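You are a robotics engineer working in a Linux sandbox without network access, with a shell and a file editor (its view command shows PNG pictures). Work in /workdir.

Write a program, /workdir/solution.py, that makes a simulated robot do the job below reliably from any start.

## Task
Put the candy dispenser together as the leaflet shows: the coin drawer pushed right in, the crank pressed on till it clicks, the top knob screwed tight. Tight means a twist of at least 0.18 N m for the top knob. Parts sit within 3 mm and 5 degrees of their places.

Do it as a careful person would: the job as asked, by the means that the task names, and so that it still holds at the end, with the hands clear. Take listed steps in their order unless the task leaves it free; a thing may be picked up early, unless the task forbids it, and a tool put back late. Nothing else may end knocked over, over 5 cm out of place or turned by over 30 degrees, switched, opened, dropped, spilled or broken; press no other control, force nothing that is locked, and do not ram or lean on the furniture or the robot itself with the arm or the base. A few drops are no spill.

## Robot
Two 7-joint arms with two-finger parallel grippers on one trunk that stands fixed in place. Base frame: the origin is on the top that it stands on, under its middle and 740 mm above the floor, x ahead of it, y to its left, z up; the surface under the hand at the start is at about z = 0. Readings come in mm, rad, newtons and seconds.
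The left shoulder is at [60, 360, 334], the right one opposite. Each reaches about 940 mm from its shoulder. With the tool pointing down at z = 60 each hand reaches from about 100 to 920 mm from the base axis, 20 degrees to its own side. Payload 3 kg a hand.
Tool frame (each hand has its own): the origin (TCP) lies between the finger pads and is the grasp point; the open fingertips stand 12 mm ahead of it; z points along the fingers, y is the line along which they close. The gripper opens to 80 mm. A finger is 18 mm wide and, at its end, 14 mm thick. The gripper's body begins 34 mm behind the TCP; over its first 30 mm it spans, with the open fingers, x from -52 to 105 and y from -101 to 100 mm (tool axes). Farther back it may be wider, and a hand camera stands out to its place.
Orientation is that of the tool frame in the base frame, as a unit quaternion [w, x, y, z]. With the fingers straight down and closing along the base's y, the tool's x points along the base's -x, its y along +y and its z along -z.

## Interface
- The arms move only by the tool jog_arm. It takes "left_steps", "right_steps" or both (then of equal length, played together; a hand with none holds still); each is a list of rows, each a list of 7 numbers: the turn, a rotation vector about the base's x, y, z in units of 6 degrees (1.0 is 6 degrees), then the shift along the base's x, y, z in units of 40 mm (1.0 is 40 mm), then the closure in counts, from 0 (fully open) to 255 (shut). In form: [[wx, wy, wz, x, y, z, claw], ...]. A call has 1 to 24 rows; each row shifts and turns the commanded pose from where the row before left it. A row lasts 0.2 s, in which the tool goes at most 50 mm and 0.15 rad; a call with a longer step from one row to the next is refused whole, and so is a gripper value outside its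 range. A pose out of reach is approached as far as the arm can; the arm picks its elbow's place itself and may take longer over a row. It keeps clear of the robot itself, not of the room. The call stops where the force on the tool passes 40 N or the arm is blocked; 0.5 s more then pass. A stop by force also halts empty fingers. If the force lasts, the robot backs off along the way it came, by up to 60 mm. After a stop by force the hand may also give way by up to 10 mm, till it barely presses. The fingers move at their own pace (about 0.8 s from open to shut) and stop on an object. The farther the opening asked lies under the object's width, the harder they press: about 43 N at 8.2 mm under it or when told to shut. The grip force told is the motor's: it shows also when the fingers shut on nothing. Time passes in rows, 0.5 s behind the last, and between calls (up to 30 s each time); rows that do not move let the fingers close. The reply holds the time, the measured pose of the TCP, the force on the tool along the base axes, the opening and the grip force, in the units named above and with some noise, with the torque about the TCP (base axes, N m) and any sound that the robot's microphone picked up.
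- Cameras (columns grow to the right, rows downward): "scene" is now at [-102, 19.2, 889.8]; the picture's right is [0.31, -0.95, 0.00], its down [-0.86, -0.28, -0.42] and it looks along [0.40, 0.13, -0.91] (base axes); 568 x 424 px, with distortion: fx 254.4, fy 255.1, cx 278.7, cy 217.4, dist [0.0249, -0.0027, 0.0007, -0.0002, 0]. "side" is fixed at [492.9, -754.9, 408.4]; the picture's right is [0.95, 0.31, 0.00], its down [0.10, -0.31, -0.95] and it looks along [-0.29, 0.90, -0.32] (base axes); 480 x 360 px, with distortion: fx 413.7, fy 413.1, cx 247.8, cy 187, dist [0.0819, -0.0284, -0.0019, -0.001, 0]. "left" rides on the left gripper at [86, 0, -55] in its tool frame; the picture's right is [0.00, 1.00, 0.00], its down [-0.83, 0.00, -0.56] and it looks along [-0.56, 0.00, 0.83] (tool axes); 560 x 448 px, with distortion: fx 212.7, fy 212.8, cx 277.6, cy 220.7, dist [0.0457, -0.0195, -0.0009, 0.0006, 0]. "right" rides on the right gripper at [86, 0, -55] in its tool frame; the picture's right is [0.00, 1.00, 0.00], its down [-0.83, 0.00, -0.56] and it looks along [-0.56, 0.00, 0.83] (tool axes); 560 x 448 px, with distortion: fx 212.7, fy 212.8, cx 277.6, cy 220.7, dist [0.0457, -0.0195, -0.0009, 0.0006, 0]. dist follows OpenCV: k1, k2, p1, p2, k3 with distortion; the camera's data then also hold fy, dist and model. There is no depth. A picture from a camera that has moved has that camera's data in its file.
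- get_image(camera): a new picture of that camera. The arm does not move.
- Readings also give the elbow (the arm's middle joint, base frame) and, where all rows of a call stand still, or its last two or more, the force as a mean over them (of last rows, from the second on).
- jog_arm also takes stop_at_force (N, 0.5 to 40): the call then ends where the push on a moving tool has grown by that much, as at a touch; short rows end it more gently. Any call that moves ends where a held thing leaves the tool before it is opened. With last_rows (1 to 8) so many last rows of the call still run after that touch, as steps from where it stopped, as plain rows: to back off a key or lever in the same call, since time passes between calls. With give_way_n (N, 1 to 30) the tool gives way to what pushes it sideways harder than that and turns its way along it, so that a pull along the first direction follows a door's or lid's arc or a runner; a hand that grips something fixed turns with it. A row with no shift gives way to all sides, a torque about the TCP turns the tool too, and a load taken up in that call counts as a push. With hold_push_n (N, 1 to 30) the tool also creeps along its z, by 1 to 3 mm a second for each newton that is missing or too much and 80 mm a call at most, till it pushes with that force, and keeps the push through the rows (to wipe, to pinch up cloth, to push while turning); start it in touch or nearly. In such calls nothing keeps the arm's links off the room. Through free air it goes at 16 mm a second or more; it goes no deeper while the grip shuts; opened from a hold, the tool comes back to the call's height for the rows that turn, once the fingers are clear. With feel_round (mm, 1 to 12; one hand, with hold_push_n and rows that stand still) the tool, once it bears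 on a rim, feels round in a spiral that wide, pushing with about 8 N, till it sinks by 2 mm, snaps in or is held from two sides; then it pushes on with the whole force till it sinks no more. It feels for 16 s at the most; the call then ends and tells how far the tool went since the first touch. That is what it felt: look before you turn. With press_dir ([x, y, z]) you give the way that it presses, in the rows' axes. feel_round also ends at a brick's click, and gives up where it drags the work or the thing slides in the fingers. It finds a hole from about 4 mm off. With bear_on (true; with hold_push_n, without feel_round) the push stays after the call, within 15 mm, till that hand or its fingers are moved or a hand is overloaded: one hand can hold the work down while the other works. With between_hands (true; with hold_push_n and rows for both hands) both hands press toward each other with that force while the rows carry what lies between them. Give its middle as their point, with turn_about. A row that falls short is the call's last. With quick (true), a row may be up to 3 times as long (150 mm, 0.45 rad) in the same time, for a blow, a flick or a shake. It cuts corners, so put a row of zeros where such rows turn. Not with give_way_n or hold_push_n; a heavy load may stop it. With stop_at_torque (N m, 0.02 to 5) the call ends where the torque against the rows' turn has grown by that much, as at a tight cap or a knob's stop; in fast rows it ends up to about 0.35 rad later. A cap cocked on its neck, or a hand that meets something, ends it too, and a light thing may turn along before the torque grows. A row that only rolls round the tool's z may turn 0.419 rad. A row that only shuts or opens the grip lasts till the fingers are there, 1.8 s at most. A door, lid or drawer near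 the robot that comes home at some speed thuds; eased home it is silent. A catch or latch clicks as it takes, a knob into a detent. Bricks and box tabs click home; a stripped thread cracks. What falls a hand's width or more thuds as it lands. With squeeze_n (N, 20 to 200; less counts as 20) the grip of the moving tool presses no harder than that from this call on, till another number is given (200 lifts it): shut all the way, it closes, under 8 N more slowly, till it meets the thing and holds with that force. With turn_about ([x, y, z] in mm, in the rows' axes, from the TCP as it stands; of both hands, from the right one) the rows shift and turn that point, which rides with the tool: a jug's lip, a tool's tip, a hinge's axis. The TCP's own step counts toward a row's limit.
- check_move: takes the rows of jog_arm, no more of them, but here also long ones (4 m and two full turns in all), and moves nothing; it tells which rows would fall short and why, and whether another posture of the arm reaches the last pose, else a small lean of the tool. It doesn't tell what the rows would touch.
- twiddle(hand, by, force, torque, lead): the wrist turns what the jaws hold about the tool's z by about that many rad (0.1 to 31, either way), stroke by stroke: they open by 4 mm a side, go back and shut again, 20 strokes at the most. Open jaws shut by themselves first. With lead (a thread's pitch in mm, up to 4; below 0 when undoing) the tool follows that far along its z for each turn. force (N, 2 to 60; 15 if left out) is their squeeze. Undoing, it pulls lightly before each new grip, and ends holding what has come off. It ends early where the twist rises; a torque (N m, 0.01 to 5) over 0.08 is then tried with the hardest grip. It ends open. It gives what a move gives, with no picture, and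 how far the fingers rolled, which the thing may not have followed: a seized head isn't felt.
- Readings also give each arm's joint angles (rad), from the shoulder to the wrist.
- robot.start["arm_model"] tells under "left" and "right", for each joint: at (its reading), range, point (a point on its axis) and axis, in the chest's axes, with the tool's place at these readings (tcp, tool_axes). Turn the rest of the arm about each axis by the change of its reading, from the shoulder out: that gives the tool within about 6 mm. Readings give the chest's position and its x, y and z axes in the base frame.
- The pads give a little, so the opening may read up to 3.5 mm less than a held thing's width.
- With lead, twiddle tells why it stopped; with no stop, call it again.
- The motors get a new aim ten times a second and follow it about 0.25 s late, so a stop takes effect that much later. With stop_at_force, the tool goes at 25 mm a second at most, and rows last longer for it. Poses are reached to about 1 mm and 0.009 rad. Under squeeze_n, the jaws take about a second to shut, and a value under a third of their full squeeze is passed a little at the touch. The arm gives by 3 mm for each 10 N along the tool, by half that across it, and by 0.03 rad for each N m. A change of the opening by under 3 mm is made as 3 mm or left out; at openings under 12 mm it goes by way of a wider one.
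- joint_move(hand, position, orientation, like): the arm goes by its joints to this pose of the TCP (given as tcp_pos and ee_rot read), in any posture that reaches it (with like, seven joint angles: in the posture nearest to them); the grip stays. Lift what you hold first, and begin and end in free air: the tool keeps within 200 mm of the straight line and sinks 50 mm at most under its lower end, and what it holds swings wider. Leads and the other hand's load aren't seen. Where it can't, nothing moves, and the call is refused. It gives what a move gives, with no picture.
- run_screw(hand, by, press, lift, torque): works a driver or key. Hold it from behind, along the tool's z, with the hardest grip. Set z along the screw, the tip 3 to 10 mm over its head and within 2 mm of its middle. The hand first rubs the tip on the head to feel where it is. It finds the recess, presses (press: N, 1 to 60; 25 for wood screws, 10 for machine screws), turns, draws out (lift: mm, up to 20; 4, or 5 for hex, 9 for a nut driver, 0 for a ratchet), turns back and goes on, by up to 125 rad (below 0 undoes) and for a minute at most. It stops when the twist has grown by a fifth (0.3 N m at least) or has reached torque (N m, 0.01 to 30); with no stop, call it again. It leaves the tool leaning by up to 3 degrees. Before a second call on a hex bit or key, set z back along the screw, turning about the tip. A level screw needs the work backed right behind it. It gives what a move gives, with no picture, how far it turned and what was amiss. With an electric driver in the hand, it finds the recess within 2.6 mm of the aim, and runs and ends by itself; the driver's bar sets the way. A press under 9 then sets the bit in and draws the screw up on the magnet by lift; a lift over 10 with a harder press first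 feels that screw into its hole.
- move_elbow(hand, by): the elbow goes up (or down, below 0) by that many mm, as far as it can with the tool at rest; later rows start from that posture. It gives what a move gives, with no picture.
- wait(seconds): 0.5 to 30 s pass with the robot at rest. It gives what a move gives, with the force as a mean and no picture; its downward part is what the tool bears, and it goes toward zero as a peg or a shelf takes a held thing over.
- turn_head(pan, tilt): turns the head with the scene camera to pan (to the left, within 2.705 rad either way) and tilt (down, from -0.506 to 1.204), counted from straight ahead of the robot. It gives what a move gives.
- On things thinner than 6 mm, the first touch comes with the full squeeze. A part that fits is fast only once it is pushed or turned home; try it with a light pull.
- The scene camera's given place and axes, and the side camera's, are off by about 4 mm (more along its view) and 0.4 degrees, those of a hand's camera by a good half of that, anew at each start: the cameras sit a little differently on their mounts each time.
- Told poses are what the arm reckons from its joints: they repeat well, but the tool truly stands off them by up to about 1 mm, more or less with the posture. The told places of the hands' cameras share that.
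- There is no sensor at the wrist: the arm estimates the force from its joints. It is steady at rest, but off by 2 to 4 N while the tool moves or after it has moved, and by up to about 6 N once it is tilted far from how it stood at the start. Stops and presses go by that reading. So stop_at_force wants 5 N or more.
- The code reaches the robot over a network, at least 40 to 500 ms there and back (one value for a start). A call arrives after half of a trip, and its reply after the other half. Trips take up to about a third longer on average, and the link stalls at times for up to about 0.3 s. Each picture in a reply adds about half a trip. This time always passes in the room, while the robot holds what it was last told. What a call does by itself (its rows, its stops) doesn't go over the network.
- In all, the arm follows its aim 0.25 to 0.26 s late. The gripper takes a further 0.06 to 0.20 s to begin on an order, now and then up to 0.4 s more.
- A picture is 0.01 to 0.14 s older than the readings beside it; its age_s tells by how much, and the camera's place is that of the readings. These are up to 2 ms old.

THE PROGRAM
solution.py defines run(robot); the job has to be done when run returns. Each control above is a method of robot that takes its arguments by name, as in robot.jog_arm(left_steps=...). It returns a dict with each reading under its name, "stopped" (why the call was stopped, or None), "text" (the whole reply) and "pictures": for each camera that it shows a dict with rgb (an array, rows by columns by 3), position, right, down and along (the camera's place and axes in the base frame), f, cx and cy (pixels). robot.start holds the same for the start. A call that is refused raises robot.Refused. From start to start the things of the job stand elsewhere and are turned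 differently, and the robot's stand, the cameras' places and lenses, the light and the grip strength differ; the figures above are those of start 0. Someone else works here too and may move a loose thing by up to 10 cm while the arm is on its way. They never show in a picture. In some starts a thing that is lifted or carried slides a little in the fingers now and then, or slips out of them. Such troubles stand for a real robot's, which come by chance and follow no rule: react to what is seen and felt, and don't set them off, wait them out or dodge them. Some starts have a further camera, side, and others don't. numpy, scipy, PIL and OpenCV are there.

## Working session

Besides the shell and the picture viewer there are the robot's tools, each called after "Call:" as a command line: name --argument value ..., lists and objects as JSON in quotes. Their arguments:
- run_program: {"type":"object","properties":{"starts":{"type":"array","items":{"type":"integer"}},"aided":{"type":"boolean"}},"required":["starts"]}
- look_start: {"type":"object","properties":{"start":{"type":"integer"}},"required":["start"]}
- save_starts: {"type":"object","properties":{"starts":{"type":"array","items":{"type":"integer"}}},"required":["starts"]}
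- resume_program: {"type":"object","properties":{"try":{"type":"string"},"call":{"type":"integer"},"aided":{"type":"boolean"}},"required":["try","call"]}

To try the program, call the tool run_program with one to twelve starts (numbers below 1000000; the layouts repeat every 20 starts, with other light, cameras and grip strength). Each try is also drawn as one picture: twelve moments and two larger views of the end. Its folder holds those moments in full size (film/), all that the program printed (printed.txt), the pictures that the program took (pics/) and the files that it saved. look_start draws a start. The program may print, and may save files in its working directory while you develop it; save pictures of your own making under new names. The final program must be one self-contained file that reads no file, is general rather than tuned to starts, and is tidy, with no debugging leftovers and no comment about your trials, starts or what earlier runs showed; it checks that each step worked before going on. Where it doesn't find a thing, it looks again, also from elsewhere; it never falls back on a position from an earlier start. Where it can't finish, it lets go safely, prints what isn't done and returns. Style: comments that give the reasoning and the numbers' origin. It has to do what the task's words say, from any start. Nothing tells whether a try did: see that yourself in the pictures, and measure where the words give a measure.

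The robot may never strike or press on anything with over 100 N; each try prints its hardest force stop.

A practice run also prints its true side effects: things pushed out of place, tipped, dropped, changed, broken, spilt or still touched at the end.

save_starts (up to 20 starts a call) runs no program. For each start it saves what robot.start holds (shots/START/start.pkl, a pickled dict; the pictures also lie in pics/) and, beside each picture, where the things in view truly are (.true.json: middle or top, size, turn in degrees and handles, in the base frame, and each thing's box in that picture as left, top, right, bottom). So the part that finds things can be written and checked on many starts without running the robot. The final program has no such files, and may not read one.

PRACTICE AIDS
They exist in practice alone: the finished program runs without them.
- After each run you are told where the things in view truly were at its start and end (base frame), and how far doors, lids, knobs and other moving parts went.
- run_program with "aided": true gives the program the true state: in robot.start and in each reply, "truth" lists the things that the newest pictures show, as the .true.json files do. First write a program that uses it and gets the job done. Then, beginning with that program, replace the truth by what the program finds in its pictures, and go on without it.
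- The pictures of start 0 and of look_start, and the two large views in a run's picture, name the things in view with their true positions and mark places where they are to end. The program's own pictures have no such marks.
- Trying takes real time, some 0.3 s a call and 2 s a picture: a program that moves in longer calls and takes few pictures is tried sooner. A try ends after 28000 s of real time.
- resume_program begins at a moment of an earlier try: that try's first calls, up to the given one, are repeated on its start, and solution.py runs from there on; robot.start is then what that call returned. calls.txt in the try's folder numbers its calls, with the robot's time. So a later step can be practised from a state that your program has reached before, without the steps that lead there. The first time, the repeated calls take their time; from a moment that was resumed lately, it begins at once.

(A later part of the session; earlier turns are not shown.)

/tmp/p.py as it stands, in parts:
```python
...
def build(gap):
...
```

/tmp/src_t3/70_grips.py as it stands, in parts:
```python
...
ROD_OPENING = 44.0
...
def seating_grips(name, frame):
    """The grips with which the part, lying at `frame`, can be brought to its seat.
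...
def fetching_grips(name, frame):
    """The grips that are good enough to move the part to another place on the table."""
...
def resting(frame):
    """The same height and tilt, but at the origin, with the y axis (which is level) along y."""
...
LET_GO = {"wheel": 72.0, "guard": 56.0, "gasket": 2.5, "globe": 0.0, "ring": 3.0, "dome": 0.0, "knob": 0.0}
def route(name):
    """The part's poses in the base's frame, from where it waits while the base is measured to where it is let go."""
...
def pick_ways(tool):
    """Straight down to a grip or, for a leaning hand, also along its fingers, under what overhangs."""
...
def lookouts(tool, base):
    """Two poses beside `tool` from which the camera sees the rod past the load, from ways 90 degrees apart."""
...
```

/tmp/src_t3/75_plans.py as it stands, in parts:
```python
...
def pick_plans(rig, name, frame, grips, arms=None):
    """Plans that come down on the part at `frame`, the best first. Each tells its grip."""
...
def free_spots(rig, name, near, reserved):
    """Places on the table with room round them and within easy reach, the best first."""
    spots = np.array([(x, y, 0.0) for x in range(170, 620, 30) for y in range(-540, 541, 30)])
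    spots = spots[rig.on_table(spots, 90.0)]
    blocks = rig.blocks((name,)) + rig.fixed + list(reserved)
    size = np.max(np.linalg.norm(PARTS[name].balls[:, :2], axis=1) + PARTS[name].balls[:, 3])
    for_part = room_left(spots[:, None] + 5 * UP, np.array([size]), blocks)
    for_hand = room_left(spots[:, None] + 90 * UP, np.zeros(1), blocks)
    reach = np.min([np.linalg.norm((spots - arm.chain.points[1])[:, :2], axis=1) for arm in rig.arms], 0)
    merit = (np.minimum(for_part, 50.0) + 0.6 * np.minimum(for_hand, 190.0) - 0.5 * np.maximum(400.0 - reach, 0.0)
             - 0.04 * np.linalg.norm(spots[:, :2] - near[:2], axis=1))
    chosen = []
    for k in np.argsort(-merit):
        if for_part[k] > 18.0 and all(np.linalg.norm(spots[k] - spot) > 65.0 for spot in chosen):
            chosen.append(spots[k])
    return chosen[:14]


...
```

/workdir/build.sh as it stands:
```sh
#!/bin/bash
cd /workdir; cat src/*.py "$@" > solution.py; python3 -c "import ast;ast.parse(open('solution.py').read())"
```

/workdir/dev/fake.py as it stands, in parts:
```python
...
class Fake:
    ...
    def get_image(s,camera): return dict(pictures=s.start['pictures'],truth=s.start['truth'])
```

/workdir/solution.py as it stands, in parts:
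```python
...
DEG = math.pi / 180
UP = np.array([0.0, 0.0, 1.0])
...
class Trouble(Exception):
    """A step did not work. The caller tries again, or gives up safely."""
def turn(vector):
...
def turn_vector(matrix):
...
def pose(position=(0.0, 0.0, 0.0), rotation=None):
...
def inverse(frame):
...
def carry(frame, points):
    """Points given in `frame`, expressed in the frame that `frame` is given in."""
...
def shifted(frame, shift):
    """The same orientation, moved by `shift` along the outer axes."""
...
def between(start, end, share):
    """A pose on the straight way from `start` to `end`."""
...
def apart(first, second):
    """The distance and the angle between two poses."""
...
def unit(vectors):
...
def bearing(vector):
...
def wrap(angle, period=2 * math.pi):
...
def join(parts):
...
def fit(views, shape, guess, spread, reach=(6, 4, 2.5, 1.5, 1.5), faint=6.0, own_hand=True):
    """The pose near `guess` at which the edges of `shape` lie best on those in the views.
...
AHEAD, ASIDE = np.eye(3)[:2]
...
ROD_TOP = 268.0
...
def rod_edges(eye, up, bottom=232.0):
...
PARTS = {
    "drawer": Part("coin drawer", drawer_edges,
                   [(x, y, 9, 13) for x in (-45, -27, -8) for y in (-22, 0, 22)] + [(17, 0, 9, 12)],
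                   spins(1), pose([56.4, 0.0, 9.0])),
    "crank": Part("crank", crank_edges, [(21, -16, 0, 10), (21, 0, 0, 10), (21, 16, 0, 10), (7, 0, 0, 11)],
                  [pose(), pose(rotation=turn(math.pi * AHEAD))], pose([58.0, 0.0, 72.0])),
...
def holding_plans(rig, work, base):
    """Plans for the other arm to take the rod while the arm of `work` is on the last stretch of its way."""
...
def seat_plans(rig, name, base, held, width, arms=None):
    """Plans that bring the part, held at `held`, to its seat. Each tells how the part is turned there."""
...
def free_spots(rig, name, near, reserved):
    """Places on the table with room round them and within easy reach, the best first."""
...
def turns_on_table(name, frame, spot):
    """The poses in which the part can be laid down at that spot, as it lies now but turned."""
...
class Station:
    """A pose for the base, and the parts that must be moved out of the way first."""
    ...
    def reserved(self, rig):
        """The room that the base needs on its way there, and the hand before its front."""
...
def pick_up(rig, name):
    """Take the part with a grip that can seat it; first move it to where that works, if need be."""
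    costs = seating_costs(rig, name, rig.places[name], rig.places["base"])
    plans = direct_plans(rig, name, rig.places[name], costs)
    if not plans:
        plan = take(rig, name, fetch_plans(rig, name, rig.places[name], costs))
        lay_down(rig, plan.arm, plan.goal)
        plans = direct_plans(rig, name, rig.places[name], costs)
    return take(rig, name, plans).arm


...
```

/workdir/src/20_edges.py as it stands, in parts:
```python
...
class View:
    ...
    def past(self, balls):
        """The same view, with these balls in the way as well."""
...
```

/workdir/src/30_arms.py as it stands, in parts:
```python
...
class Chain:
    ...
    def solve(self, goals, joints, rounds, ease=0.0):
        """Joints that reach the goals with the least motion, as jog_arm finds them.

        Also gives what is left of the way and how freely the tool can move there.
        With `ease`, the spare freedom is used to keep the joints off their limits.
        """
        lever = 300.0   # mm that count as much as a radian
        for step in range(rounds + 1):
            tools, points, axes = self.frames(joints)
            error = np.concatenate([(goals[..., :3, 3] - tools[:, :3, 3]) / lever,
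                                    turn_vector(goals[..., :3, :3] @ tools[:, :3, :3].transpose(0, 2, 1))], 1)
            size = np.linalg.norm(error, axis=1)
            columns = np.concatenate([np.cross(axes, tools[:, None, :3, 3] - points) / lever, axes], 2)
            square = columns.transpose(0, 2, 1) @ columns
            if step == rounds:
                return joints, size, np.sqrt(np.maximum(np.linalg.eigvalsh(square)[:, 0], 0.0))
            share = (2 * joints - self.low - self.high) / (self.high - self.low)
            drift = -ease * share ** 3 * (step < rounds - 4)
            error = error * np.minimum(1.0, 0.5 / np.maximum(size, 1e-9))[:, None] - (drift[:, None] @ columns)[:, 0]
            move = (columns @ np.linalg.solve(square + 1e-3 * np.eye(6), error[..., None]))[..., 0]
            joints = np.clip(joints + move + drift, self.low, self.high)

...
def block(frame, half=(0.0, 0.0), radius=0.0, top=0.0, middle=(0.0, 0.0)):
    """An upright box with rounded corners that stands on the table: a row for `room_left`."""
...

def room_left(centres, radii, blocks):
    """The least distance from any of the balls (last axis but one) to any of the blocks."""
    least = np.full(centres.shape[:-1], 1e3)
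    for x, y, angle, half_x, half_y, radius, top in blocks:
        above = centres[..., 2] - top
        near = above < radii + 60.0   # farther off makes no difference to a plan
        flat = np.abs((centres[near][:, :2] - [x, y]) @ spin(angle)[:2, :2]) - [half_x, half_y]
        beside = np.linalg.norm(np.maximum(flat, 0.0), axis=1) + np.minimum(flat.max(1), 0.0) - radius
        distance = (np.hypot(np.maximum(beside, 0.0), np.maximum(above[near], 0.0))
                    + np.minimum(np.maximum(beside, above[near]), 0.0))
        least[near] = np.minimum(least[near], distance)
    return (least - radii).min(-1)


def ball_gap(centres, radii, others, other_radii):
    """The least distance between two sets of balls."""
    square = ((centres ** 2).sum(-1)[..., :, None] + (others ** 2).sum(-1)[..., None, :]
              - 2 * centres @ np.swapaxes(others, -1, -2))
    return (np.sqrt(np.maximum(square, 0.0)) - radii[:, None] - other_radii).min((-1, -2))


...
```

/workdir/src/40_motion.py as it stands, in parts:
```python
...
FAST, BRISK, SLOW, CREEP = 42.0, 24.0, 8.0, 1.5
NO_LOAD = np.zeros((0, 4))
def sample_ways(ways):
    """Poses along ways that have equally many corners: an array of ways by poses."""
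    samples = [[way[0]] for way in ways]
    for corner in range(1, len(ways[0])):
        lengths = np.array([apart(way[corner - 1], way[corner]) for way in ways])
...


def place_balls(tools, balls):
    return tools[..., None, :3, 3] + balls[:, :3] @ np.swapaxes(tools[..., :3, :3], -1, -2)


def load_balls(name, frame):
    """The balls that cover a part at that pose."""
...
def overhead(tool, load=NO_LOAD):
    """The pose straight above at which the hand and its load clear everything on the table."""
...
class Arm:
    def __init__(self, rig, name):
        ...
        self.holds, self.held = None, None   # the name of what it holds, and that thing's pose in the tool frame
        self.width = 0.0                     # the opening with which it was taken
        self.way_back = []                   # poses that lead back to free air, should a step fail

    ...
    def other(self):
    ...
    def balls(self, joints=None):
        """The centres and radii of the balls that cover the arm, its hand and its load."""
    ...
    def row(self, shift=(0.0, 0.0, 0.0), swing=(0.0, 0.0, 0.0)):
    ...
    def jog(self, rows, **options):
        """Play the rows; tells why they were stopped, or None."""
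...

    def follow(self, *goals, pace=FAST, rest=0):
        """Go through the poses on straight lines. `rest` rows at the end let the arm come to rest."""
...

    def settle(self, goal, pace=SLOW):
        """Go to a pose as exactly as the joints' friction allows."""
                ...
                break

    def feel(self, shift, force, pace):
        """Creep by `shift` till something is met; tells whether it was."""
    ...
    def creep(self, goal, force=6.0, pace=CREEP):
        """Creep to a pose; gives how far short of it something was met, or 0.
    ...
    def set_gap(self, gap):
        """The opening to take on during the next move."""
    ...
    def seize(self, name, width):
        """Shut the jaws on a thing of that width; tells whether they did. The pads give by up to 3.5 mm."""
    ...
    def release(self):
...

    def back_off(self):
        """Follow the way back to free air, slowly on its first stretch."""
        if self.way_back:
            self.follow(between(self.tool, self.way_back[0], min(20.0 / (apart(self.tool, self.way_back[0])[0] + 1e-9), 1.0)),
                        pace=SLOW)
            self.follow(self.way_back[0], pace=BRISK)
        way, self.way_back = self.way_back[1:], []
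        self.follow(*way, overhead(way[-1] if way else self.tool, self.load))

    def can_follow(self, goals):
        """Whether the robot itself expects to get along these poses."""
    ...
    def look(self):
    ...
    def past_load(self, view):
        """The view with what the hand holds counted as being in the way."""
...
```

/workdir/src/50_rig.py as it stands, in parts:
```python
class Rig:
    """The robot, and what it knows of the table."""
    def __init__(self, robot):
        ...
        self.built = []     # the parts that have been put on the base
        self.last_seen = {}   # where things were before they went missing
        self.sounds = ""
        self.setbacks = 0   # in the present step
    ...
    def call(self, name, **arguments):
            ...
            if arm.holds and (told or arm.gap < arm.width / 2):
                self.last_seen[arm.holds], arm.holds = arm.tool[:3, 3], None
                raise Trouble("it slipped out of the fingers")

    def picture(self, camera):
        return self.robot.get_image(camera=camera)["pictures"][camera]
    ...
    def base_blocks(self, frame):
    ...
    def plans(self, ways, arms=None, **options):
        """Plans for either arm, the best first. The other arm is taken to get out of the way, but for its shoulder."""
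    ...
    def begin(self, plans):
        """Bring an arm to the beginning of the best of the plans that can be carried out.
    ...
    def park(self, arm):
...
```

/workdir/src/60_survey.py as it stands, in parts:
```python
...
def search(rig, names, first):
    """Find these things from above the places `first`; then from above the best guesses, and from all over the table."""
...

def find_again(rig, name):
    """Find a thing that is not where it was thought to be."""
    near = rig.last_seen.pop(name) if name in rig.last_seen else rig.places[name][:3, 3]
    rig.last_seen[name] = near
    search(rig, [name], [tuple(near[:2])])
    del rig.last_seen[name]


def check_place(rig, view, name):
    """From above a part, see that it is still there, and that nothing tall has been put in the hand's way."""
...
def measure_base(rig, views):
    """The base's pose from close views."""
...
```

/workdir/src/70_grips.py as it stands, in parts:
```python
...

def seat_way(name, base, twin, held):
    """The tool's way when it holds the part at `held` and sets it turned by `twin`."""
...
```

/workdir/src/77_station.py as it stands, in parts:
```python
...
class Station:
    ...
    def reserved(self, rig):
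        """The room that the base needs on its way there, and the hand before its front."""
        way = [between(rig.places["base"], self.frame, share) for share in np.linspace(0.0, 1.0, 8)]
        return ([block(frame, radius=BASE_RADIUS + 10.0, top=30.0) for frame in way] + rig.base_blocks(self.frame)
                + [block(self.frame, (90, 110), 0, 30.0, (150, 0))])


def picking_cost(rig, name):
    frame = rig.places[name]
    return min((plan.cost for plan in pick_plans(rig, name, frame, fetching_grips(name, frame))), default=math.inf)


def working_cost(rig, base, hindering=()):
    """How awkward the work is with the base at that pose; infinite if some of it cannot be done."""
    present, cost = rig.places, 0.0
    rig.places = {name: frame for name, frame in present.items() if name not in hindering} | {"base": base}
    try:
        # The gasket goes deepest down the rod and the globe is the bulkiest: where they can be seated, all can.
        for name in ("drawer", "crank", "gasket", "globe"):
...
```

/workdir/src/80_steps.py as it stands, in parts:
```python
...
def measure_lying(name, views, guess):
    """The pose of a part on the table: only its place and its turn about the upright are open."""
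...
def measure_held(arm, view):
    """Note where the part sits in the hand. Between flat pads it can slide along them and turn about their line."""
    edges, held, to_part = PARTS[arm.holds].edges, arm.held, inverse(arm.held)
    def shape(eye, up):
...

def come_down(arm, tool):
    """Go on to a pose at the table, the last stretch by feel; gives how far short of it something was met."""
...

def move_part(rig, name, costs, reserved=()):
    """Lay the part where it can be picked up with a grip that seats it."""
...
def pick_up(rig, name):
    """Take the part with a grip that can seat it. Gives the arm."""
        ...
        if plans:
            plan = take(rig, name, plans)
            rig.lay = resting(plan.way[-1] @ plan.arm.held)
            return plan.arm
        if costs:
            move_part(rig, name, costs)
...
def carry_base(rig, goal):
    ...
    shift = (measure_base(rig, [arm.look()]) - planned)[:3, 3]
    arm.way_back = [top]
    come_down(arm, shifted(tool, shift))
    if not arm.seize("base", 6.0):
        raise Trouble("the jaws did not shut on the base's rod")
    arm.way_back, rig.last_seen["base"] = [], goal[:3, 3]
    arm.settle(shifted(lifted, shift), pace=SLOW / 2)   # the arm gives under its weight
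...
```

```bash
cd /workdir && python3 - <<'E'
s=open('src/50_rig.py').read()
s=s.replace("        self.last_seen = {}   # where things were before they went missing\n","        self.missing = {}   # things that must be found anew, should a step fail, and where to look first\n").replace("self.last_seen[","self.missing[")
open('src/50_rig.py','w').write(s)

s=open('src/60_survey.py').read()
old=s[s.index("def find_again"):s.index("def check_place")]
s=s.replace(old,'''def find_again(rig, name):
    search(rig, [name], [tuple(rig.missing[name][:2])])
    del rig.missing[name]


''').replace("rig.last_seen[","rig.missing[")
open('src/60_survey.py','w').write(s)

s=open('src/40_motion.py').read()
old=s[s.index("    def follow(self"):s.index("    def settle(self")]
s=s.replace(old,'''    def follow(self, *goals, pace=FAST, rest=0, gently=0.0):
        """Go through the poses on straight lines, slowly for the first `gently` mm.

        `rest` rows at the end let the arm come to rest.
        """
        rows, start = [], self.tool
        if gently:
            start = between(start, goals[0], min(gently / max(apart(start, goals[0])[0], 1.0), 1.0))
            rows = self.rows(self.tool, start, SLOW)
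        for goal in goals:
            rows += self.rows(start, goal, pace) + [self.row()]   # a still row keeps the corner from being cut
            start = goal
        stopped = self.jog(rows[:-1] + [self.row()] * rest)
        distance, angle = apart(self.tool, start)
        if stopped or distance > 12.0 or angle > 0.1:
            raise Trouble(f"the {self.name} hand did not get where it was sent")

    def advance(self, goal, **options):
        """Go on to a pose, and remember the way back."""
        if apart(self.tool, goal)[0] > 5.0:
            self.way_back.insert(0, self.tool)
            self.follow(goal, **options)

''')
old=s[s.index("    def back_off(self"):s.index("    def can_follow")]
s=s.replace(old,'''    def back_off(self):
        """Go back the way that the hand came, and up till it clears everything."""
        way = self.way_back + [overhead((self.way_back or [self.tool])[-1], self.load)]
        if max(apart(self.tool, stop)[0] for stop in way) > 5.0:
            self.follow(*way, gently=24.0)
        self.way_back = []

''')
s=s.replace('''        self.width = 0.0                     # the opening with which it was taken
''','''        self.width, self.came_from = 0.0, None   # the opening with which that was taken, and where it lay
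''')
open('src/40_motion.py','w').write(s)

s=open('src/80_steps.py').read()
old=s[s.index("def come_down"):s.index("def move_part")]
s=s.replace(old,'''def come_down(arm, tool, back=UP):
    """Go on to a pose against the way `back`, the last stretch by feel; gives how far short of it something was met."""
    arm.advance(shifted(tool, 26.0 * unit(back)), pace=1.5 * SLOW, rest=1)
    arm.way_back.insert(0, arm.tool)
    short = arm.creep(tool, force=8.0, pace=2.5)
    if not short and apart(arm.tool, tool)[0] > 0.7:
        arm.settle(tool)
    return short


def shut_on(rig, arm, name, grip, tool):
    """Shut the jaws on a part for which `tool` is the exact pose.

    They line it up between them, so the hand's small error counts only along the pads.
    """
    error = inverse(arm.tool) @ tool
    arm.held = pose(error[:3, 3] * [1.0, 0.0, 1.0], turn(turn_vector(error[:3, :3]) * ASIDE)) @ inverse(grip.tool)
    if not arm.seize(name, grip.width):
        raise Trouble("the jaws did not shut on it")
    del rig.places[name], rig.missing[name]


def take(rig, name, plans):
    """Pick the part up by the best of the plans, after a close look. Gives that plan."""
    plan = rig.begin(plans)
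    arm, (top, above, hover, tool) = plan.arm, plan.way
    log("take", name, arm.name, "lean", round(math.asin(tool[2, 0]) / DEG), "cost", plan.cost)  #DBG
    arm.set_gap(plan.grip.opening)
    arm.follow(top, rest=2)
    check_place(rig, arm.look(), name)
    rig.missing[name] = rig.places[name][:3, 3]
    arm.advance(above)
    arm.advance(hover, rest=2)
    found = measure_lying(name, [arm.look()], rig.places[name])
    log("lying", name, found.support, found.count, at=(name, found.frame))  #DBG
    if found.support < 0.3:
        raise Trouble("it is not where it was")
    back, tool = (hover - tool)[:3, 3], found.frame @ inverse(rig.places[name]) @ tool
    rig.places[name] = arm.came_from = found.frame
    if come_down(arm, tool, back) > 1.0:
        raise Trouble("a finger met something on the way down")
    shut_on(rig, arm, name, plan.grip, tool)
    arm.back_off()
    return plan


def lay_down(rig, arm, goals):
    """Lay what the hand holds on the table, at the first of these poses that it can get to."""
    name = arm.holds
    twins = [pose()] if name == "crank" else PARTS[name].twins
    offers = (rig.plans([way for twin in twins for way in pick_ways(goal @ twin @ inverse(arm.held))], [arm],
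                        gap=arm.gap + 20.0, load=NO_LOAD, blocks=rig.blocks()) for goal in goals)
    _, above, hover, tool = rig.begin(next(filter(None, offers), [])).way
    arm.advance(above)
    arm.advance(hover)
    if come_down(arm, shifted(tool, 0.5 * UP), (hover - tool)[:3, 3]) > 14.0:
        raise Trouble("something lies where it was to be laid down")
    rig.places[name] = tool @ arm.held
    arm.release()
    arm.back_off()


def put_back(rig, arm):
    """Lay what the hand holds where it came from, or else on any free spot."""
    name, frame = arm.holds, arm.came_from
    spots = free_spots(rig, name, frame[:3, 3], Station(rig.places["base"], [], 0.0).reserved(rig))
    goals = [goal for spot in spots for goal in turns_on_table(name, frame, spot)]
    lay_down(rig, arm, [frame] * (rig.setbacks < 3) + goals)


''')
s=s.replace('''            plan = take(rig, name, plans)
            rig.lay = resting(plan.way[-1] @ plan.arm.held)
            return plan.arm
''','''            return take(rig, name, plans).arm
''')
s=s.replace('''    arm.way_back = [top]
    come_down(arm, shifted(tool, shift))
''','''    rig.missing["base"] = planned[:3, 3]
    come_down(arm, shifted(tool, shift))
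''').replace('''rig.last_seen["base"] = [], goal[:3, 3]''','''rig.missing["base"] = [], goal[:3, 3]''')
open('src/80_steps.py','w').write(s)

s=open('src/70_grips.py').read()
s=s.replace('''def seat_way(name''','''def pushing_tool(base, out):
    """The pose at which the shut fingertips touch the drawer's handle while it is `out` mm short of home."""
    return base @ shifted(PARTS["drawer"].seat, (22.6 + out) * AHEAD) @ seating_grips("drawer", None)[0].tool


def seat_way(name''')
open('src/70_grips.py','w').write(s)
E
cat > src/85_front.py <<'E'


# ---------------------------------------------------------------------------
# The drawer and the crank
# ---------------------------------------------------------------------------

def come_before(rig, plan):
    """Come down before the base's front to the second pose of the plan, with a look from above and one from there."""
    arm, planned = plan.arm, rig.places["base"]
    arm.follow(plan.way[0], rest=2)
    move = measure_base(rig, [arm.past_load(arm.look())]) @ inverse(planned)
    arm.advance(move @ plan.way[1], pace=BRISK, rest=2)
    view = arm.look()
    measure_base(rig, [arm.past_load(view)])
    return view


def hold_base(rig, work):
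    """Press the base down by its rod with the other hand: alone, it slides at about 8 N."""
    plan = rig.begin(holding_plans(rig, work, rig.places["base"]))
    arm, (_, hover, tool) = plan.arm, plan.way
    log("holder", arm.name, "lean", round(math.asin(tool[2, 0]) / DEG), plan.cost)  #DBG
    arm.set_gap(ROD_OPENING)
    arm.follow(plan.way[0])
    if come_down(arm, tool, (hover - tool)[:3, 3]) > 3.0 or not arm.seize("base", 6.0):
        raise Trouble("the other hand did not get hold of the rod")
    arm.jog([arm.row()] * 8, hold_push_n=25.0, press_dir=[0.0, 0.0, -1.0], bear_on=True)


def clear_out(rig):
    """Take the hands away from the work. One that holds the base waits till the other is off the front."""
    for arm in rig.arms:
        if arm.other.holds == "base" and arm.way_back:
            arm.follow(arm.way_back[0], pace=SLOW)
    for arm in sorted(rig.arms, key=lambda arm: -arm.tool[2, 3]):
        if arm.holds == "base":
            arm.holds = None
            arm.grip(ROD_OPENING)
        busy = arm.way_back and arm.other.way_back
        arm.back_off()
        if busy:
            rig.park(arm)


def insert_drawer(rig, arm):
    """Feed the drawer into its slot as far as the hand can go."""
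    grip = seating_grips("drawer", None)[0]
    come_before(rig, rig.begin(seat_plans(rig, "drawer", rig.places["base"], arm.held, arm.gap, [arm])))
    waiting = list(arm.way_back)

    # The slot leaves a millimetre. Gripped anew on the table before it, the drawer is level and at a known height.
    doorstep = rig.places["base"] @ route("drawer")[1]
    if come_down(arm, shifted(doorstep @ inverse(arm.held), 0.7 * UP)) > 20.0:
        raise Trouble("something lies before the base")
    rig.places["drawer"], rig.missing["drawer"] = doorstep, doorstep[:3, 3]
    arm.release()
    view = arm.look()
    lying = measure_lying("drawer", [view], doorstep)
    log("doorstep", lying.support, (inverse(doorstep) @ lying.frame)[:3, 3], at=("drawer", lying.frame))  #DBG
    base = measure_base(rig, [view.past(load_balls("drawer", doorstep))])
    tool = doorstep @ pose((inverse(doorstep) @ lying.frame)[0, 3] * AHEAD) @ grip.tool
    if apart(arm.tool, tool)[0] > 1.5:
        arm.settle(tool)
    shut_on(rig, arm, "drawer", grip, tool)

    # It is aimed at the middle of the slot's play; after a setback, a little beside that.
    aside, rise = ((0.0, 0.7), (0.0, 0.7), (0.0, 1.6), (0.9, 0.7), (-0.9, 0.7), (0.0, 0.0))[rig.setbacks % 6]
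    before, deep = (base @ shifted(stop, [0.0, aside, rise]) @ inverse(arm.held) for stop in route("drawer")[2:])
    arm.follow(shifted(arm.tool, (before - arm.tool)[2, 3] * UP), pace=SLOW / 2)
    arm.settle(before)
    arm.way_back = [before] + waiting
    short = arm.creep(deep, pace=1.3)
    shoved = apart(base, measure_base(rig, [arm.past_load(arm.look())]))[0]
    log("deep", short, shoved, at=("drawer", arm.tool @ arm.held))  #DBG
    if short + shoved > 12.0:
        raise Trouble("it did not go into its slot")
    arm.release()
    rig.built.append("drawer")
    arm.back_off()


def push_drawer(rig):
    """Push the drawer home with the shut fingertips, and measure how far it went."""
    start, end = pushing_tool(rig.places["base"], 40.0), pushing_tool(rig.places["base"], 0.0)
    plan = rig.begin(rig.plans([[overhead(start), start, end]], gap=0.0, load=NO_LOAD,
                               blocks=rig.blocks(("base",)), tall=rig.base_blocks(rig.places["base"])))
    arm = plan.arm
    arm.set_gap(0.0)
    come_before(rig, plan)
    if rig.setbacks:
        hold_base(rig, plan)
    arm.settle(pushing_tool(rig.places["base"], 36.0))
    arm.way_back.insert(0, arm.tool)
    # Pushed 5 mm too far, the base yields: it slides, and the drawer is sure to be at its stop.
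    arm.creep(pushing_tool(rig.places["base"], -5.0), force=30.0 if rig.setbacks else 15.0)
    base = measure_base(rig, [arm.look()])
    out = (arm.tool - pushing_tool(base, 0.0))[:3, 3] @ base[:3, 0]
    log("out", out, arm.force, at=("drawer", base @ PARTS["drawer"].seat))  #DBG
    clear_out(rig)
    if abs(out) > 2.5:
        raise Trouble("it did not go right in")


def press_crank(rig, arm):
    """Press the crank onto its pin till it clicks, while the other hand holds the base."""
    plan = rig.begin(seat_plans(rig, "crank", rig.places["base"], arm.held, arm.gap, [arm]))
    come_before(rig, plan)
    hold_base(rig, plan)
    view = arm.look()
    base = measure_base(rig, [arm.past_load(view)])
    check_grip(arm, view)
    before, seat = (base @ stop @ plan.twin @ inverse(arm.held) for stop in route("crank")[1:])
    inward = -base[:3, 0]
    arm.settle(before)
    arm.way_back.insert(0, before)
    rig.sounds = ""
    # The catch is met 1.2 mm short of home; a touch long before that is the pin's end.
    short = arm.creep(shifted(seat, 3.0 * inward), force=8.0, pace=1.0) - 3.0
    log("on pin", short, at=("crank", arm.tool @ arm.held))  #DBG
    if short > 4.5:
        arm.jog([arm.row()] * 8, hold_push_n=12.0, feel_round=4.0, press_dir=inward.tolist())
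        short = (seat - arm.tool)[:3, 3] @ inward
        log("felt round", short, at=("crank", arm.tool @ arm.held))  #DBG
    for force in (14.0, 22.0, 30.0, 38.0):
        if short < 4.5 and not rig.clicked():
            arm.feel((4.0 + 0.3 * force) * inward, force, pace=0.7)   # the arm gives by 0.3 mm a newton
            log("push", force, rig.clicked())  #DBG
    if not rig.clicked():
        raise Trouble("it did not click")
    arm.release()
    rig.built.append("crank")
    arm.way_back[0] = shifted(arm.tool, -40.0 * inward)
    clear_out(rig)
E
cat > src/87_stack.py <<'E'


# ---------------------------------------------------------------------------
# The parts that go over the rod
# ---------------------------------------------------------------------------

THREADED = ("wheel", "guard", "dome", "knob")   # their bores leave the rod 0.3 mm a side
THREAD_START = 264.5                            # the knob's height when it is set on; tight, it is 5.5 turns lower


def sight_rod(rig, arm, plan):
    """Look at the base and the held part from both lookouts. Gives the base's frame, moved to where the rod's end is."""
    views = []
    for lookout in plan.way[1:3]:
        arm.follow(lookout, pace=BRISK, rest=2)
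        views.append(arm.look())
    clear = [arm.past_load(view) for view in views]
    base = measure_base(rig, clear)
    bottom = 260.0 if "dome" in rig.built else 232.0
    rod = fit(clear, lambda eye, up: rod_edges(eye, up, bottom), base, [1.5, 1.5, 0.0, 0.0, 0.0, 0.0], (4, 2.5, 1.5, 1.5))
    log("rod", (rod.frame - base)[:3, 3], rod.support, rod.count)  #DBG
    check_grip(arm, views[-1])
    return rod.frame if rod.support > 0.3 else base


def stack(rig, arm):
    """Bring the part down over the rod, and let it go."""
    name = arm.holds
    plan = rig.begin(seat_plans(rig, name, rig.places["base"], arm.held, arm.gap, [arm]))
    base = sight_rod(rig, arm, plan)
    seat = PARTS[name].seat @ plan.twin
    last = THREAD_START if name == "knob" else seat[2, 3] + LET_GO[name]

    def tool_at(height):
        return shifted(base @ seat, (height - seat[2, 3]) * UP) @ inverse(arm.held)

    arm.follow(tool_at(ROD_TOP + 20.0), pace=BRISK)
    if name in THREADED:
        arm.settle(tool_at(ROD_TOP + 4.0))
        height = ROD_TOP - 10.0 + arm.creep(tool_at(ROD_TOP - 10.0), pace=1.0)
        log("threading", height, at=(name, arm.tool @ arm.held))  #DBG
        if height > ROD_TOP - 1.7:
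            raise Trouble("its bore missed the rod")
        short = 0.0 if name == "knob" else arm.creep(tool_at(last), force=8.0, pace=2.0 if name == "dome" else 4.0)
    else:
        arm.follow(tool_at(last + 20.0), pace=1.5 * SLOW, rest=2)
        view = arm.look()
        if name != "ring":   # which goes on the globe, not on the base
            base = measure_base(rig, [arm.past_load(view)])
        check_grip(arm, view)
        arm.settle(tool_at(last + 10.0))
        short = arm.creep(tool_at(last))
    log("down", short, at=(name, arm.tool @ arm.held))  #DBG
    if short > 3.0 and name not in ("wheel", "guard"):   # these two slide down the rod by themselves
        raise Trouble("it stopped short of its seat")
    arm.release()
    rig.built.append(name)
    if name != "knob":
        arm.follow(shifted(arm.tool, 65.0 * UP), pace=BRISK, rest=2, gently=16.0)
        check_seat(rig, name, [arm.look()])
    arm.back_off()


def check_seat(rig, name, views):
    seat = rig.places["base"] @ PARTS[name].seat
    found = fit(views, PARTS[name].edges, seat, [1.5, 1.5, 3.0, 0.03, 0.03, 0.2 if name in ("wheel", "guard") else 0.0])
    change = inverse(seat) @ found.frame
    log("seated", name, change[:3, 3], turn_vector(change[:3, :3]) / DEG, found.support, found.count, at=(name, seat))  #DBG


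def tighten_knob(rig):
    """Screw the knob down, and twist it to twice the torque that is asked for. The base would turn at 0.6 N m."""
    grip = seating_grips("knob", None)[0]
    plan = rig.begin(seat_plans(rig, "knob", rig.places["base"], inverse(grip.tool), grip.width))
    arm, views = plan.arm, []
    arm.set_gap(grip.width + 18.0)
    arm.follow(plan.way[0], rest=2)
    base = measure_base(rig, [arm.look()])
    come_down(arm, base @ pose(THREAD_START * UP) @ plan.twin @ grip.tool)
    for by, torque in [(12.0, 0.2)] * 5 + [(1.2, 0.4)]:
        if torque > 0.2 or "twist" not in (rig.reply["stopped"] or ""):
            rig.call("twiddle", hand=arm.name, by=by, force=40.0, torque=torque, lead=1.0)
            log("twiddle", torque, rig.reply["fingers rolled"], rig.reply["stopped"], arm.tool[:3, 3], at=("knob", base @ PARTS["knob"].seat))  #DBG
    arm.set_gap(arm.gap)
    arm.grip(grip.width + 18.0)
    arm.follow(shifted(arm.tool, 50.0 * UP), pace=BRISK, rest=2, gently=16.0)
    check_seat(rig, "knob", [arm.look()])
    arm.way_back = []
    arm.back_off()
E
cat > src/90_run.py <<'E'


# ---------------------------------------------------------------------------
# The job
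# ---------------------------------------------------------------------------

TRIES = 7   # for each step


def put_on(rig, name):
    if name not in rig.built:
        arm = next((arm for arm in rig.arms if arm.holds == name), None) or pick_up(rig, name)
        {"drawer": insert_drawer, "crank": press_crank}.get(name, stack)(rig, arm)


def recover(rig):
    """After a setback: get the hands clear, and find what may have moved."""
    for arm in rig.arms:
        if not arm.holds and arm.claw == 255.0:
            arm.release()
    clear_out(rig)
    for arm in rig.arms:
        # A part gets a second chance in the same grip; then it is taken anew.
        if arm.holds and (rig.setbacks % 2 == 0 or "base" in rig.missing):
            put_back(rig, arm)
    for name in sorted(rig.missing):
        find_again(rig, name)


def persist(rig, step):
    """Do a step, if need be in several tries."""
    for rig.setbacks in range(TRIES):
        try:
            if rig.setbacks:
                recover(rig)
            return step(rig)
        except (Trouble, rig.robot.Refused) as trouble:
            log("SETBACK", trouble)  #DBG
            reason = trouble
    raise Trouble(reason)


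def run(robot):
    rig = Rig(robot)
    steps = [("looking over the table", survey), ("placing the base", place_base)]
    for name, part in PARTS.items():
        steps.append((f"putting on the {part.title}", lambda rig, name=name: put_on(rig, name)))
        if name == "drawer":
            steps.append(("pushing the drawer home", push_drawer))
    steps.append(("tightening the knob", tighten_knob))
    try:
        while steps:
            log("STEP", steps[0][0])  #DBG
            persist(rig, steps[0][1])
            del steps[0]
        print("The candy dispenser is put together.")
    except Trouble as trouble:
        print(f"Not done: {', '.join(title for title, _ in steps)}. It failed because {trouble}.")
        rig.setbacks = 0
        recover(rig)
    log("END")  #DBG
E
python3 - <<'E'
s=open('/workdir/src/80_steps.py').read()
s=s.replace('''def come_down(arm''','''def check_grip(arm, view):
    """Follow a small slide of the part in the fingers; after a large one, its way must be planned anew."""
    held, arm.held = arm.held, measure_held(arm, view)
    if any(np.greater(apart(held, arm.held), (6.0, 0.1))):
        raise Trouble("it slid in the fingers")


def come_down(arm''',1)
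s=s.replace('"""Note where the part sits in the hand.','"""Where the part sits in the hand.')
open('/workdir/src/80_steps.py','w').write(s)
s=open('/workdir/src/50_rig.py').read()
s=s.replace('''    def picture(self''','''    def clicked(self):
        return "snap" in self.sounds or "click" in self.sounds

    def picture(self''')
open('/workdir/src/50_rig.py','w').write(s)
E
cat > dev/log.py <<'E'


import pickle,time
np.set_printoptions(precision=1,suppress=True,linewidth=200)
NAMES={'candy dispenser base':'base','coin drawer':'drawer','dispenser crank':'crank','dispensing wheel':'wheel','guard plate':'guard','globe gasket':'gasket','dispenser globe':'globe','top ring':'ring','dispenser dome':'dome','top knob':'knob','leaflet':'leaflet'}
MID=dict(base=[3,0,134],drawer=[-14,0,11],crank=[14,0,0],wheel=[0,0,11],guard=[0,0,9],gasket=[0,0,4.7],globe=[0,0,52.5],ring=[0,0,5.5],dome=[0,0,14],knob=[0,0,13],leaflet=[0,0,133])
_S=dict(T={},n=0,rig=None,t0=time.process_time(),stamp={})
def log(*a,at=None):
    g=_S['rig']; s=' '.join('%.2f'%x if isinstance(x,(float,np.floating)) else str(x) for x in a)
    if at and at[1] is not None and at[0] in _S['T']:
        n,F=at; t=_S['T'][n]; d=np.array(t['centre'])-carry(F,MID[n])
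        s+=' | true-est %s'%d
        if n in('base','drawer','crank','wheel','guard'): s+=' yaw %.0f'%(wrap(t['yaw']*DEG-(90*DEG if n in('base','drawer','crank') else 0)-bearing(F[:3,1])+90*DEG,(120 if n in('wheel','guard') else 180 if n=='crank' else 360)*DEG)/DEG)
        if _S['stamp'][n]!=_S['n']: s+=' (old)'
    print('%4.0f/%3.0f v%d'%(g.reply.get('clock',0) if g else 0,time.process_time()-_S['t0'],_S['n']),s,flush=True)
def _take(r):
    for t in r.get('truth',[]): _S['T'][NAMES[t['name']]]=t; _S['stamp'][NAMES[t['name']]]=_S['n']
_init=Rig.__init__
def _i(s,robot): _init(s,robot); _S['rig']=s; _take(robot.start)
Rig.__init__=_i
def _picture(s,cam):
    r=s.robot.get_image(camera=cam); _S['n']+=1; _take(r); return r['pictures'][cam]
Rig.picture=_picture
_call=Rig.call
def _c(s,name,**k):
    try: _call(s,name,**k)
    finally:
        if s.reply.get('truth'): _take(s.reply)
        for l in s.reply['text'].split('\n'):
            if l.startswith('heard') or 'felt' in l or ('stopped' in l and 'as much as was asked' not in l and 'twist' not in l): log('   >',l[:200])
Rig.call=_c
_look=Arm.look
def _l(s):
    v=_look(s); g=s.rig
    pickle.dump(dict(rgb=v.rgb,f=v.focal[0],fy=v.focal[1],cx=v.centre[0],cy=v.centre[1],dist=v.dist,camera=v.camera,tool=v.tool,gap=v.gap,holds=s.holds,held=s.held,places=dict(g.places),built=list(g.built),T={k:t for k,t in _S['T'].items() if _S['stamp'][k]==_S['n']},other=s.other.balls(),table=g.table),open('v%03d.pkl'%_S['n'],'wb'))
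    return v
Arm.look=_l
E
./build.sh dev/log.py; python3 -m pyflakes solution.py 2>/dev/null | head
```

```text
(no output)
```

```bash
cd /workdir && export OMP_NUM_THREADS=1 && python3 - <<'E'
s=open('src/30_arms.py').read()
s=s.replace('''            error = np.concatenate([(goals[..., :3, 3] - tools[:, :3, 3]) / lever,
                                    turn_vector(goals[..., :3, :3] @ tools[:, :3, :3].transpose(0, 2, 1))], 1)
''','''            swing = goals[..., :3, :3] @ tools[:, :3, :3].transpose(0, 2, 1)
            sine = (swing - swing.transpose(0, 2, 1))[:, [2, 0, 1], [1, 2, 0]] / 2
            angle = np.arctan2(np.linalg.norm(sine, axis=1), (np.trace(swing, axis1=1, axis2=2) - 1) / 2)
            error = np.concatenate([(goals[..., :3, 3] - tools[:, :3, 3]) / lever, angle[:, None] * unit(sine + 1e-8)], 1)
''')
old=s[s.index("    least = np.full(centres.shape[:-1], 1e3)"):s.index("def ball_gap")]
s=s.replace(old,'''    least = np.full(centres.shape[:-1], 1e3)
    xs, ys, lowest = centres[..., 0].copy(), centres[..., 1].copy(), centres[..., 2] - radii
    span = np.max(radii) + 80.0
    for x, y, angle, half_x, half_y, radius, top in blocks:
        reach = span + radius + math.hypot(half_x, half_y)   # farther off makes no difference to a plan
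        near = np.nonzero((lowest < top + 60.0) & (np.abs(xs - x) < reach) & (np.abs(ys - y) < reach))
        cos, sin, east, north, above = math.cos(angle), math.sin(angle), xs[near] - x, ys[near] - y, centres[..., 2][near] - top
        long, wide = np.abs(cos * east + sin * north) - half_x, np.abs(cos * north - sin * east) - half_y
        beside = np.hypot(np.maximum(long, 0.0), np.maximum(wide, 0.0)) + np.minimum(np.maximum(long, wide), 0.0) - radius
        distance = np.hypot(np.maximum(beside, 0.0), np.maximum(above, 0.0)) + np.minimum(np.maximum(beside, above), 0.0)
        least[near] = np.minimum(least[near], distance)
    return (least - radii).min(-1)


''')
open('src/30_arms.py','w').write(s)

s=open('src/40_motion.py').read()
old=s[s.index("    samples = [[way[0]] for way in ways]"):s.index("def place_balls")]
s=s.replace(old,'''    corners = np.array(ways)
    samples = [corners[:, 0]]
    for start, end in zip(corners.swapaxes(0, 1), corners.swapaxes(0, 1)[1:]):
        shift, swing = (end - start)[:, :3, 3], turn_vector(end[:, :3, :3] @ start[:, :3, :3].swapaxes(1, 2))
        count = math.ceil(max(np.linalg.norm(shift, axis=1).max() / 45.0, np.linalg.norm(swing, axis=1).max() / 0.3, 0.1))
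        for share in np.arange(1, count + 1) / count:
            samples.append(start.copy())
            samples[-1][:, :3, 3] += share * shift
            samples[-1][:, :3, :3] = turn(share * swing) @ start[:, :3, :3]
    return np.stack(samples, 1)


''')
open('src/40_motion.py','w').write(s)

s=open('src/77_station.py').read()
old=s[s.index("def picking_cost"):s.index("def working_cost")]
s=s.replace(old,'''def picking_cost(rig, name):
    """What it costs to get hold of the part at all. Mostly an upright hand will do."""
    frame, least = rig.places[name], math.inf
    grips = sorted(fetching_grips(name, frame), key=lambda grip: (frame @ grip.tool)[2, 2])
    for some in (grips[:len(grips) // 7], grips[len(grips) // 7:]):
        if least > 1.5:
            least = min([least] + [plan.cost for plan in pick_plans(rig, name, frame, some)])
    return least


''')
open('src/77_station.py','w').write(s)
E
V=1 python3 /tmp/p.py 1 | cut -c1-150 | head -32
```

```text
    here inf
    station [400.96 371.47] 45 [] 0.00 2.50
Fri Jan  1 11:35:58 2027    /tmp/prof

         2735926 function calls (2735924 primitive calls) in 12.621 seconds

   Ordered by: cumulative time
   List reduced from 273 to 28 due to restriction <28>

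   ncalls  tottime  percall  cumtime  percall filename:lineno(function)
        1    0.000    0.000   12.621   12.621 {built-in method builtins.exec}
        1    0.000    0.000   12.621   12.621 <string>:1(<module>)
        1    0.001    0.001   12.620   12.620 /workdir/src/77_station.py:94(best_station)
       58    0.079    0.001   11.462    0.198 /workdir/src/40_motion.py:124(plans)
       26    0.002    0.000   10.144    0.390 /workdir/src/50_rig.py:62(plans)
        1    0.010    0.010    8.350    8.350 /workdir/src/77_station.py:51(stations)
      933    1.878    0.002    7.986    0.009 /workdir/src/30_arms.py:49(solve)
       11    0.001    0.000    5.693    0.518 /workdir/src/77_station.py:24(picking_cost)
       12    0.002    0.000    5.682    0.474 /workdir/src/75_plans.py:12(pick_plans)
     4777    4.116    0.001    4.420    0.001 /workdir/src/30_arms.py:33(frames)
        2    0.000    0.000    3.953    1.976 /workdir/src/77_station.py:34(working_cost)
        5    0.000    0.000    3.213    0.643 /workdir/src/75_plans.py:49(seating_costs)
        7    0.001    0.000    3.212    0.459 /workdir/src/75_plans.py:34(seat_plans)
      355    0.046    0.000    2.575    0.007 /workdir/src/40_motion.py:110(link_room)
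      856    1.263    0.001    1.718    0.002 /workdir/src/30_arms.py:104(room_left)
        6    0.002    0.000    1.361    0.227 /workdir/src/75_plans.py:26(holding_plans)
       68    0.015    0.000    1.046    0.015 /workdir/src/40_motion.py:99(hand_room)
     1065    0.825    0.001    1.036    0.001 /workdir/src/30_arms.py:120(ball_gap)
       10    0.007    0.001    0.905    0.090 /workdir/src/77_station.py:61(in_the_way)
    13790    0.180    0.000    0.524    0.000 {built-in method builtins.any}
```

```bash
cd /workdir && export OMP_NUM_THREADS=1 && python3 - <<'E'
s=open('src/30_arms.py').read()
s=s.replace('''def room_left(centres, radii, blocks):
    """The least distance from any of the balls (last axis but one) to any of the blocks."""''','''def room_left(centres, radii, blocks, enough=80.0):
    """The least distance from any of the balls (last axis but one) to any of the blocks, unless that is ample."""''')
s=s.replace('''    span = np.max(radii) + 80.0
''','').replace("reach = span + radius + math.hypot(half_x, half_y)   # farther off makes no difference to a plan","reach = enough + np.max(radii) + radius + math.hypot(half_x, half_y)")
open('src/30_arms.py','w').write(s)
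s=open('src/75_plans.py').read()
s=s.replace("np.zeros(1), blocks)","np.zeros(1), blocks, enough=190.0)")
open('src/75_plans.py','w').write(s)
E
(timeout 560 python3 dev/t3.py 0 2 4 6 8 10 12 14 16 18 > /tmp/o0 2>&1 & timeout 560 python3 dev/t3.py 1 3 5 7 9 11 13 15 17 19 > /tmp/o1 2>&1; wait); cat /tmp/o0 /tmp/o1
```

```text
L 0 [405.   9.] -169 -> [385.  25.] 135 dra R3.7|cra fL4.7|whe L1.0|gua L0.3|gas R0.7|glo L0.7|rin R1.1|dom L0.7|kno L0.7 17 33
L 2 [220. 141.] -66 -> [310. 125.] 165 dra fL2.5|cra fL1.8|whe L1.8|gua L0.3|gas L0.2|glo L0.7|rin R0.4|dom L0.6|kno fL1.1 15 37
L 4 [ 158. -147.] -56 -> [ 158. -147.] 0 dra R0.3|cra fR5.4|whe R0.3|gua R0.3|gas L0.3|glo L0.1|rin R4.4|dom L0.1|kno fR2.0 24 39
L 6 [330.   1.] -89 -> [330.   1.] -89 dra L3.5|cra fL3.3|whe L0.8|gua R0.2|gas L0.2|glo R0.1|rin L1.0|dom L1.5|kno L2.2 5 38
L 8 [291. 150.] -180 -> [291. 150.] 30 clear globe [590. 360.]1.2|dra NOSEAT|cra fL2.9|whe fR3.8|gua L0.3|gas L0.2|glo L1.1|rin L0.8|dom L3.7|kno fL1.0 35 68
L 10 [152.  73.] 159 -> [210.  75.] -45 dra L2.3|cra fL5.4|whe L2.1|gua R0.4|gas R0.1|glo R0.1|rin R0.1|dom L1.0|kno L0.8 17 37
L 12 [291.  50.] -180 -> [360.  50.] 165 dra fR3.5|cra fR1.2|whe R0.3|gua L0.6|gas R0.5|glo L0.1|rin R0.9|dom L0.9|kno L0.1 37 61
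L 14 [230. 160.] -110 -> [210. 125.] -60 dra L2.8|cra fL5.3|whe fR3.1|gua L0.3|gas L0.3|glo R0.8|rin R1.1|dom L3.1|kno R1.8 22 43
L 16 [410.  67.] -112 -> [410.  67.] 15 dra L0.9|cra fL1.0|whe L0.6|gua L0.3|gas R0.2|glo R0.1|rin L0.2|dom L1.4|kno L0.2 13 27
L 18 [370.   9.] 71 -> [370.   9.] 45 dra L2.1|cra L3.4|whe R0.6|gua L0.3|gas R0.2|glo R0.2|rin L0.2|dom L3.0|kno L0.6 15 27
L 1 [401. 371.] -171 -> [401. 371.] 45 dra L1.2|cra fL1.6|whe L0.6|gua L0.3|gas R0.2|glo L0.8|rin L0.5|dom L0.9|kno L0.6 14 32
L 3 [200. 178.] -60 -> [260. 175.] -90 dra L3.2|cra R7.0|whe L2.8|gua fL0.8|gas L0.5|glo R0.2|rin R0.8|dom L3.2|kno L1.7 21 37
L 5 [303.  31.] -114 -> [303.  31.] -114 dra fR3.6|cra fL1.9|whe R0.2|gua L0.6|gas L0.2|glo R0.1|rin L0.7|dom L1.0|kno fL0.4 4 30
L 7 [ 310. -168.] -14 -> [ 360. -175.] 30 dra R3.8|cra fR4.5|whe L0.3|gua R0.2|gas R0.9|glo L0.1|rin R2.4|dom L0.1|kno fR2.0 25 45
L 9 [176.  25.] 12 -> [210. -25.] -60 dra fR2.9|cra fR4.5|whe R0.3|gua R0.3|gas R0.5|glo L0.1|rin R1.7|dom fL0.6|kno L1.5 27 81
L 11 [209. 224.] -92 -> [260. 225.] -45 dra fL1.8|cra fL5.7|whe R0.3|gua L0.3|gas R0.2|glo R0.8|rin R0.1|dom fL0.2|kno fR0.9 28 74
L 13 [196. -52.] -148 -> [260.   0.] -105 dra fR2.6|cra fL3.7|whe R1.8|gua L0.8|gas L1.2|glo L0.1|rin R0.7|dom R1.1|kno L0.1 19 82
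L 15 [ 254. -164.] -177 -> [ 210. -175.] 90 dra fL4.6|cra fL5.7|whe L0.4|gua R1.6|gas R0.3|glo L0.1|rin L0.1|dom L1.4|kno L1.3 30 58
L 17 [417.  92.] -15 -> [417.  92.] 150 dra fR2.8|cra fR6.3|whe R0.6|gua L0.3|gas L0.2|glo R0.2|rin R0.2|dom fL0.4|kno L0.1 15 44
L 19 [182. 138.] -118 -> [182. 138.] 30 clear globe [500. 240.]0.3|dra NOSEAT|cra fL4.5|whe L3.0|gua L0.3|gas R0.1|glo R0.2|rin R0.2|dom fL2.4|kno L2.7 21 63
```

```bash
cd /workdir && export OMP_NUM_THREADS=1 && python3 - <<'E'
s=open('src/77_station.py').read()
s=s.replace("block(self.frame, (90, 110), 0, 30.0, (150, 0))","block(self.frame, (150, 150), 0, 30.0, (210, 0))").replace("and the hand before its front","and the hand and wrist before its front")
open('src/77_station.py','w').write(s)
E
(timeout 560 python3 dev/t3.py 8 > /tmp/o0 2>&1 & timeout 560 python3 dev/t3.py 19 > /tmp/o1 2>&1; wait); cat /tmp/o0 /tmp/o1; ./build.sh dev/log.py
```

```text
L 8 [291. 150.] -180 -> [291. 150.] 30 clear globe [ 440. -420.]0.9|dra fL3.7|cra fL2.2|whe fR3.2|gua L0.3|gas L0.2|glo R0.7|rin L0.8|dom L3.7|kno fL1.0 37 81
L 19 [182. 138.] -118 -> [182. 138.] 30 clear globe [ 440. -420.]0.8|dra fL6.0|cra fL3.8|whe L3.0|gua L0.3|gas R0.1|glo R0.6|rin R0.2|dom fL2.4|kno L2.7 23 81
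```

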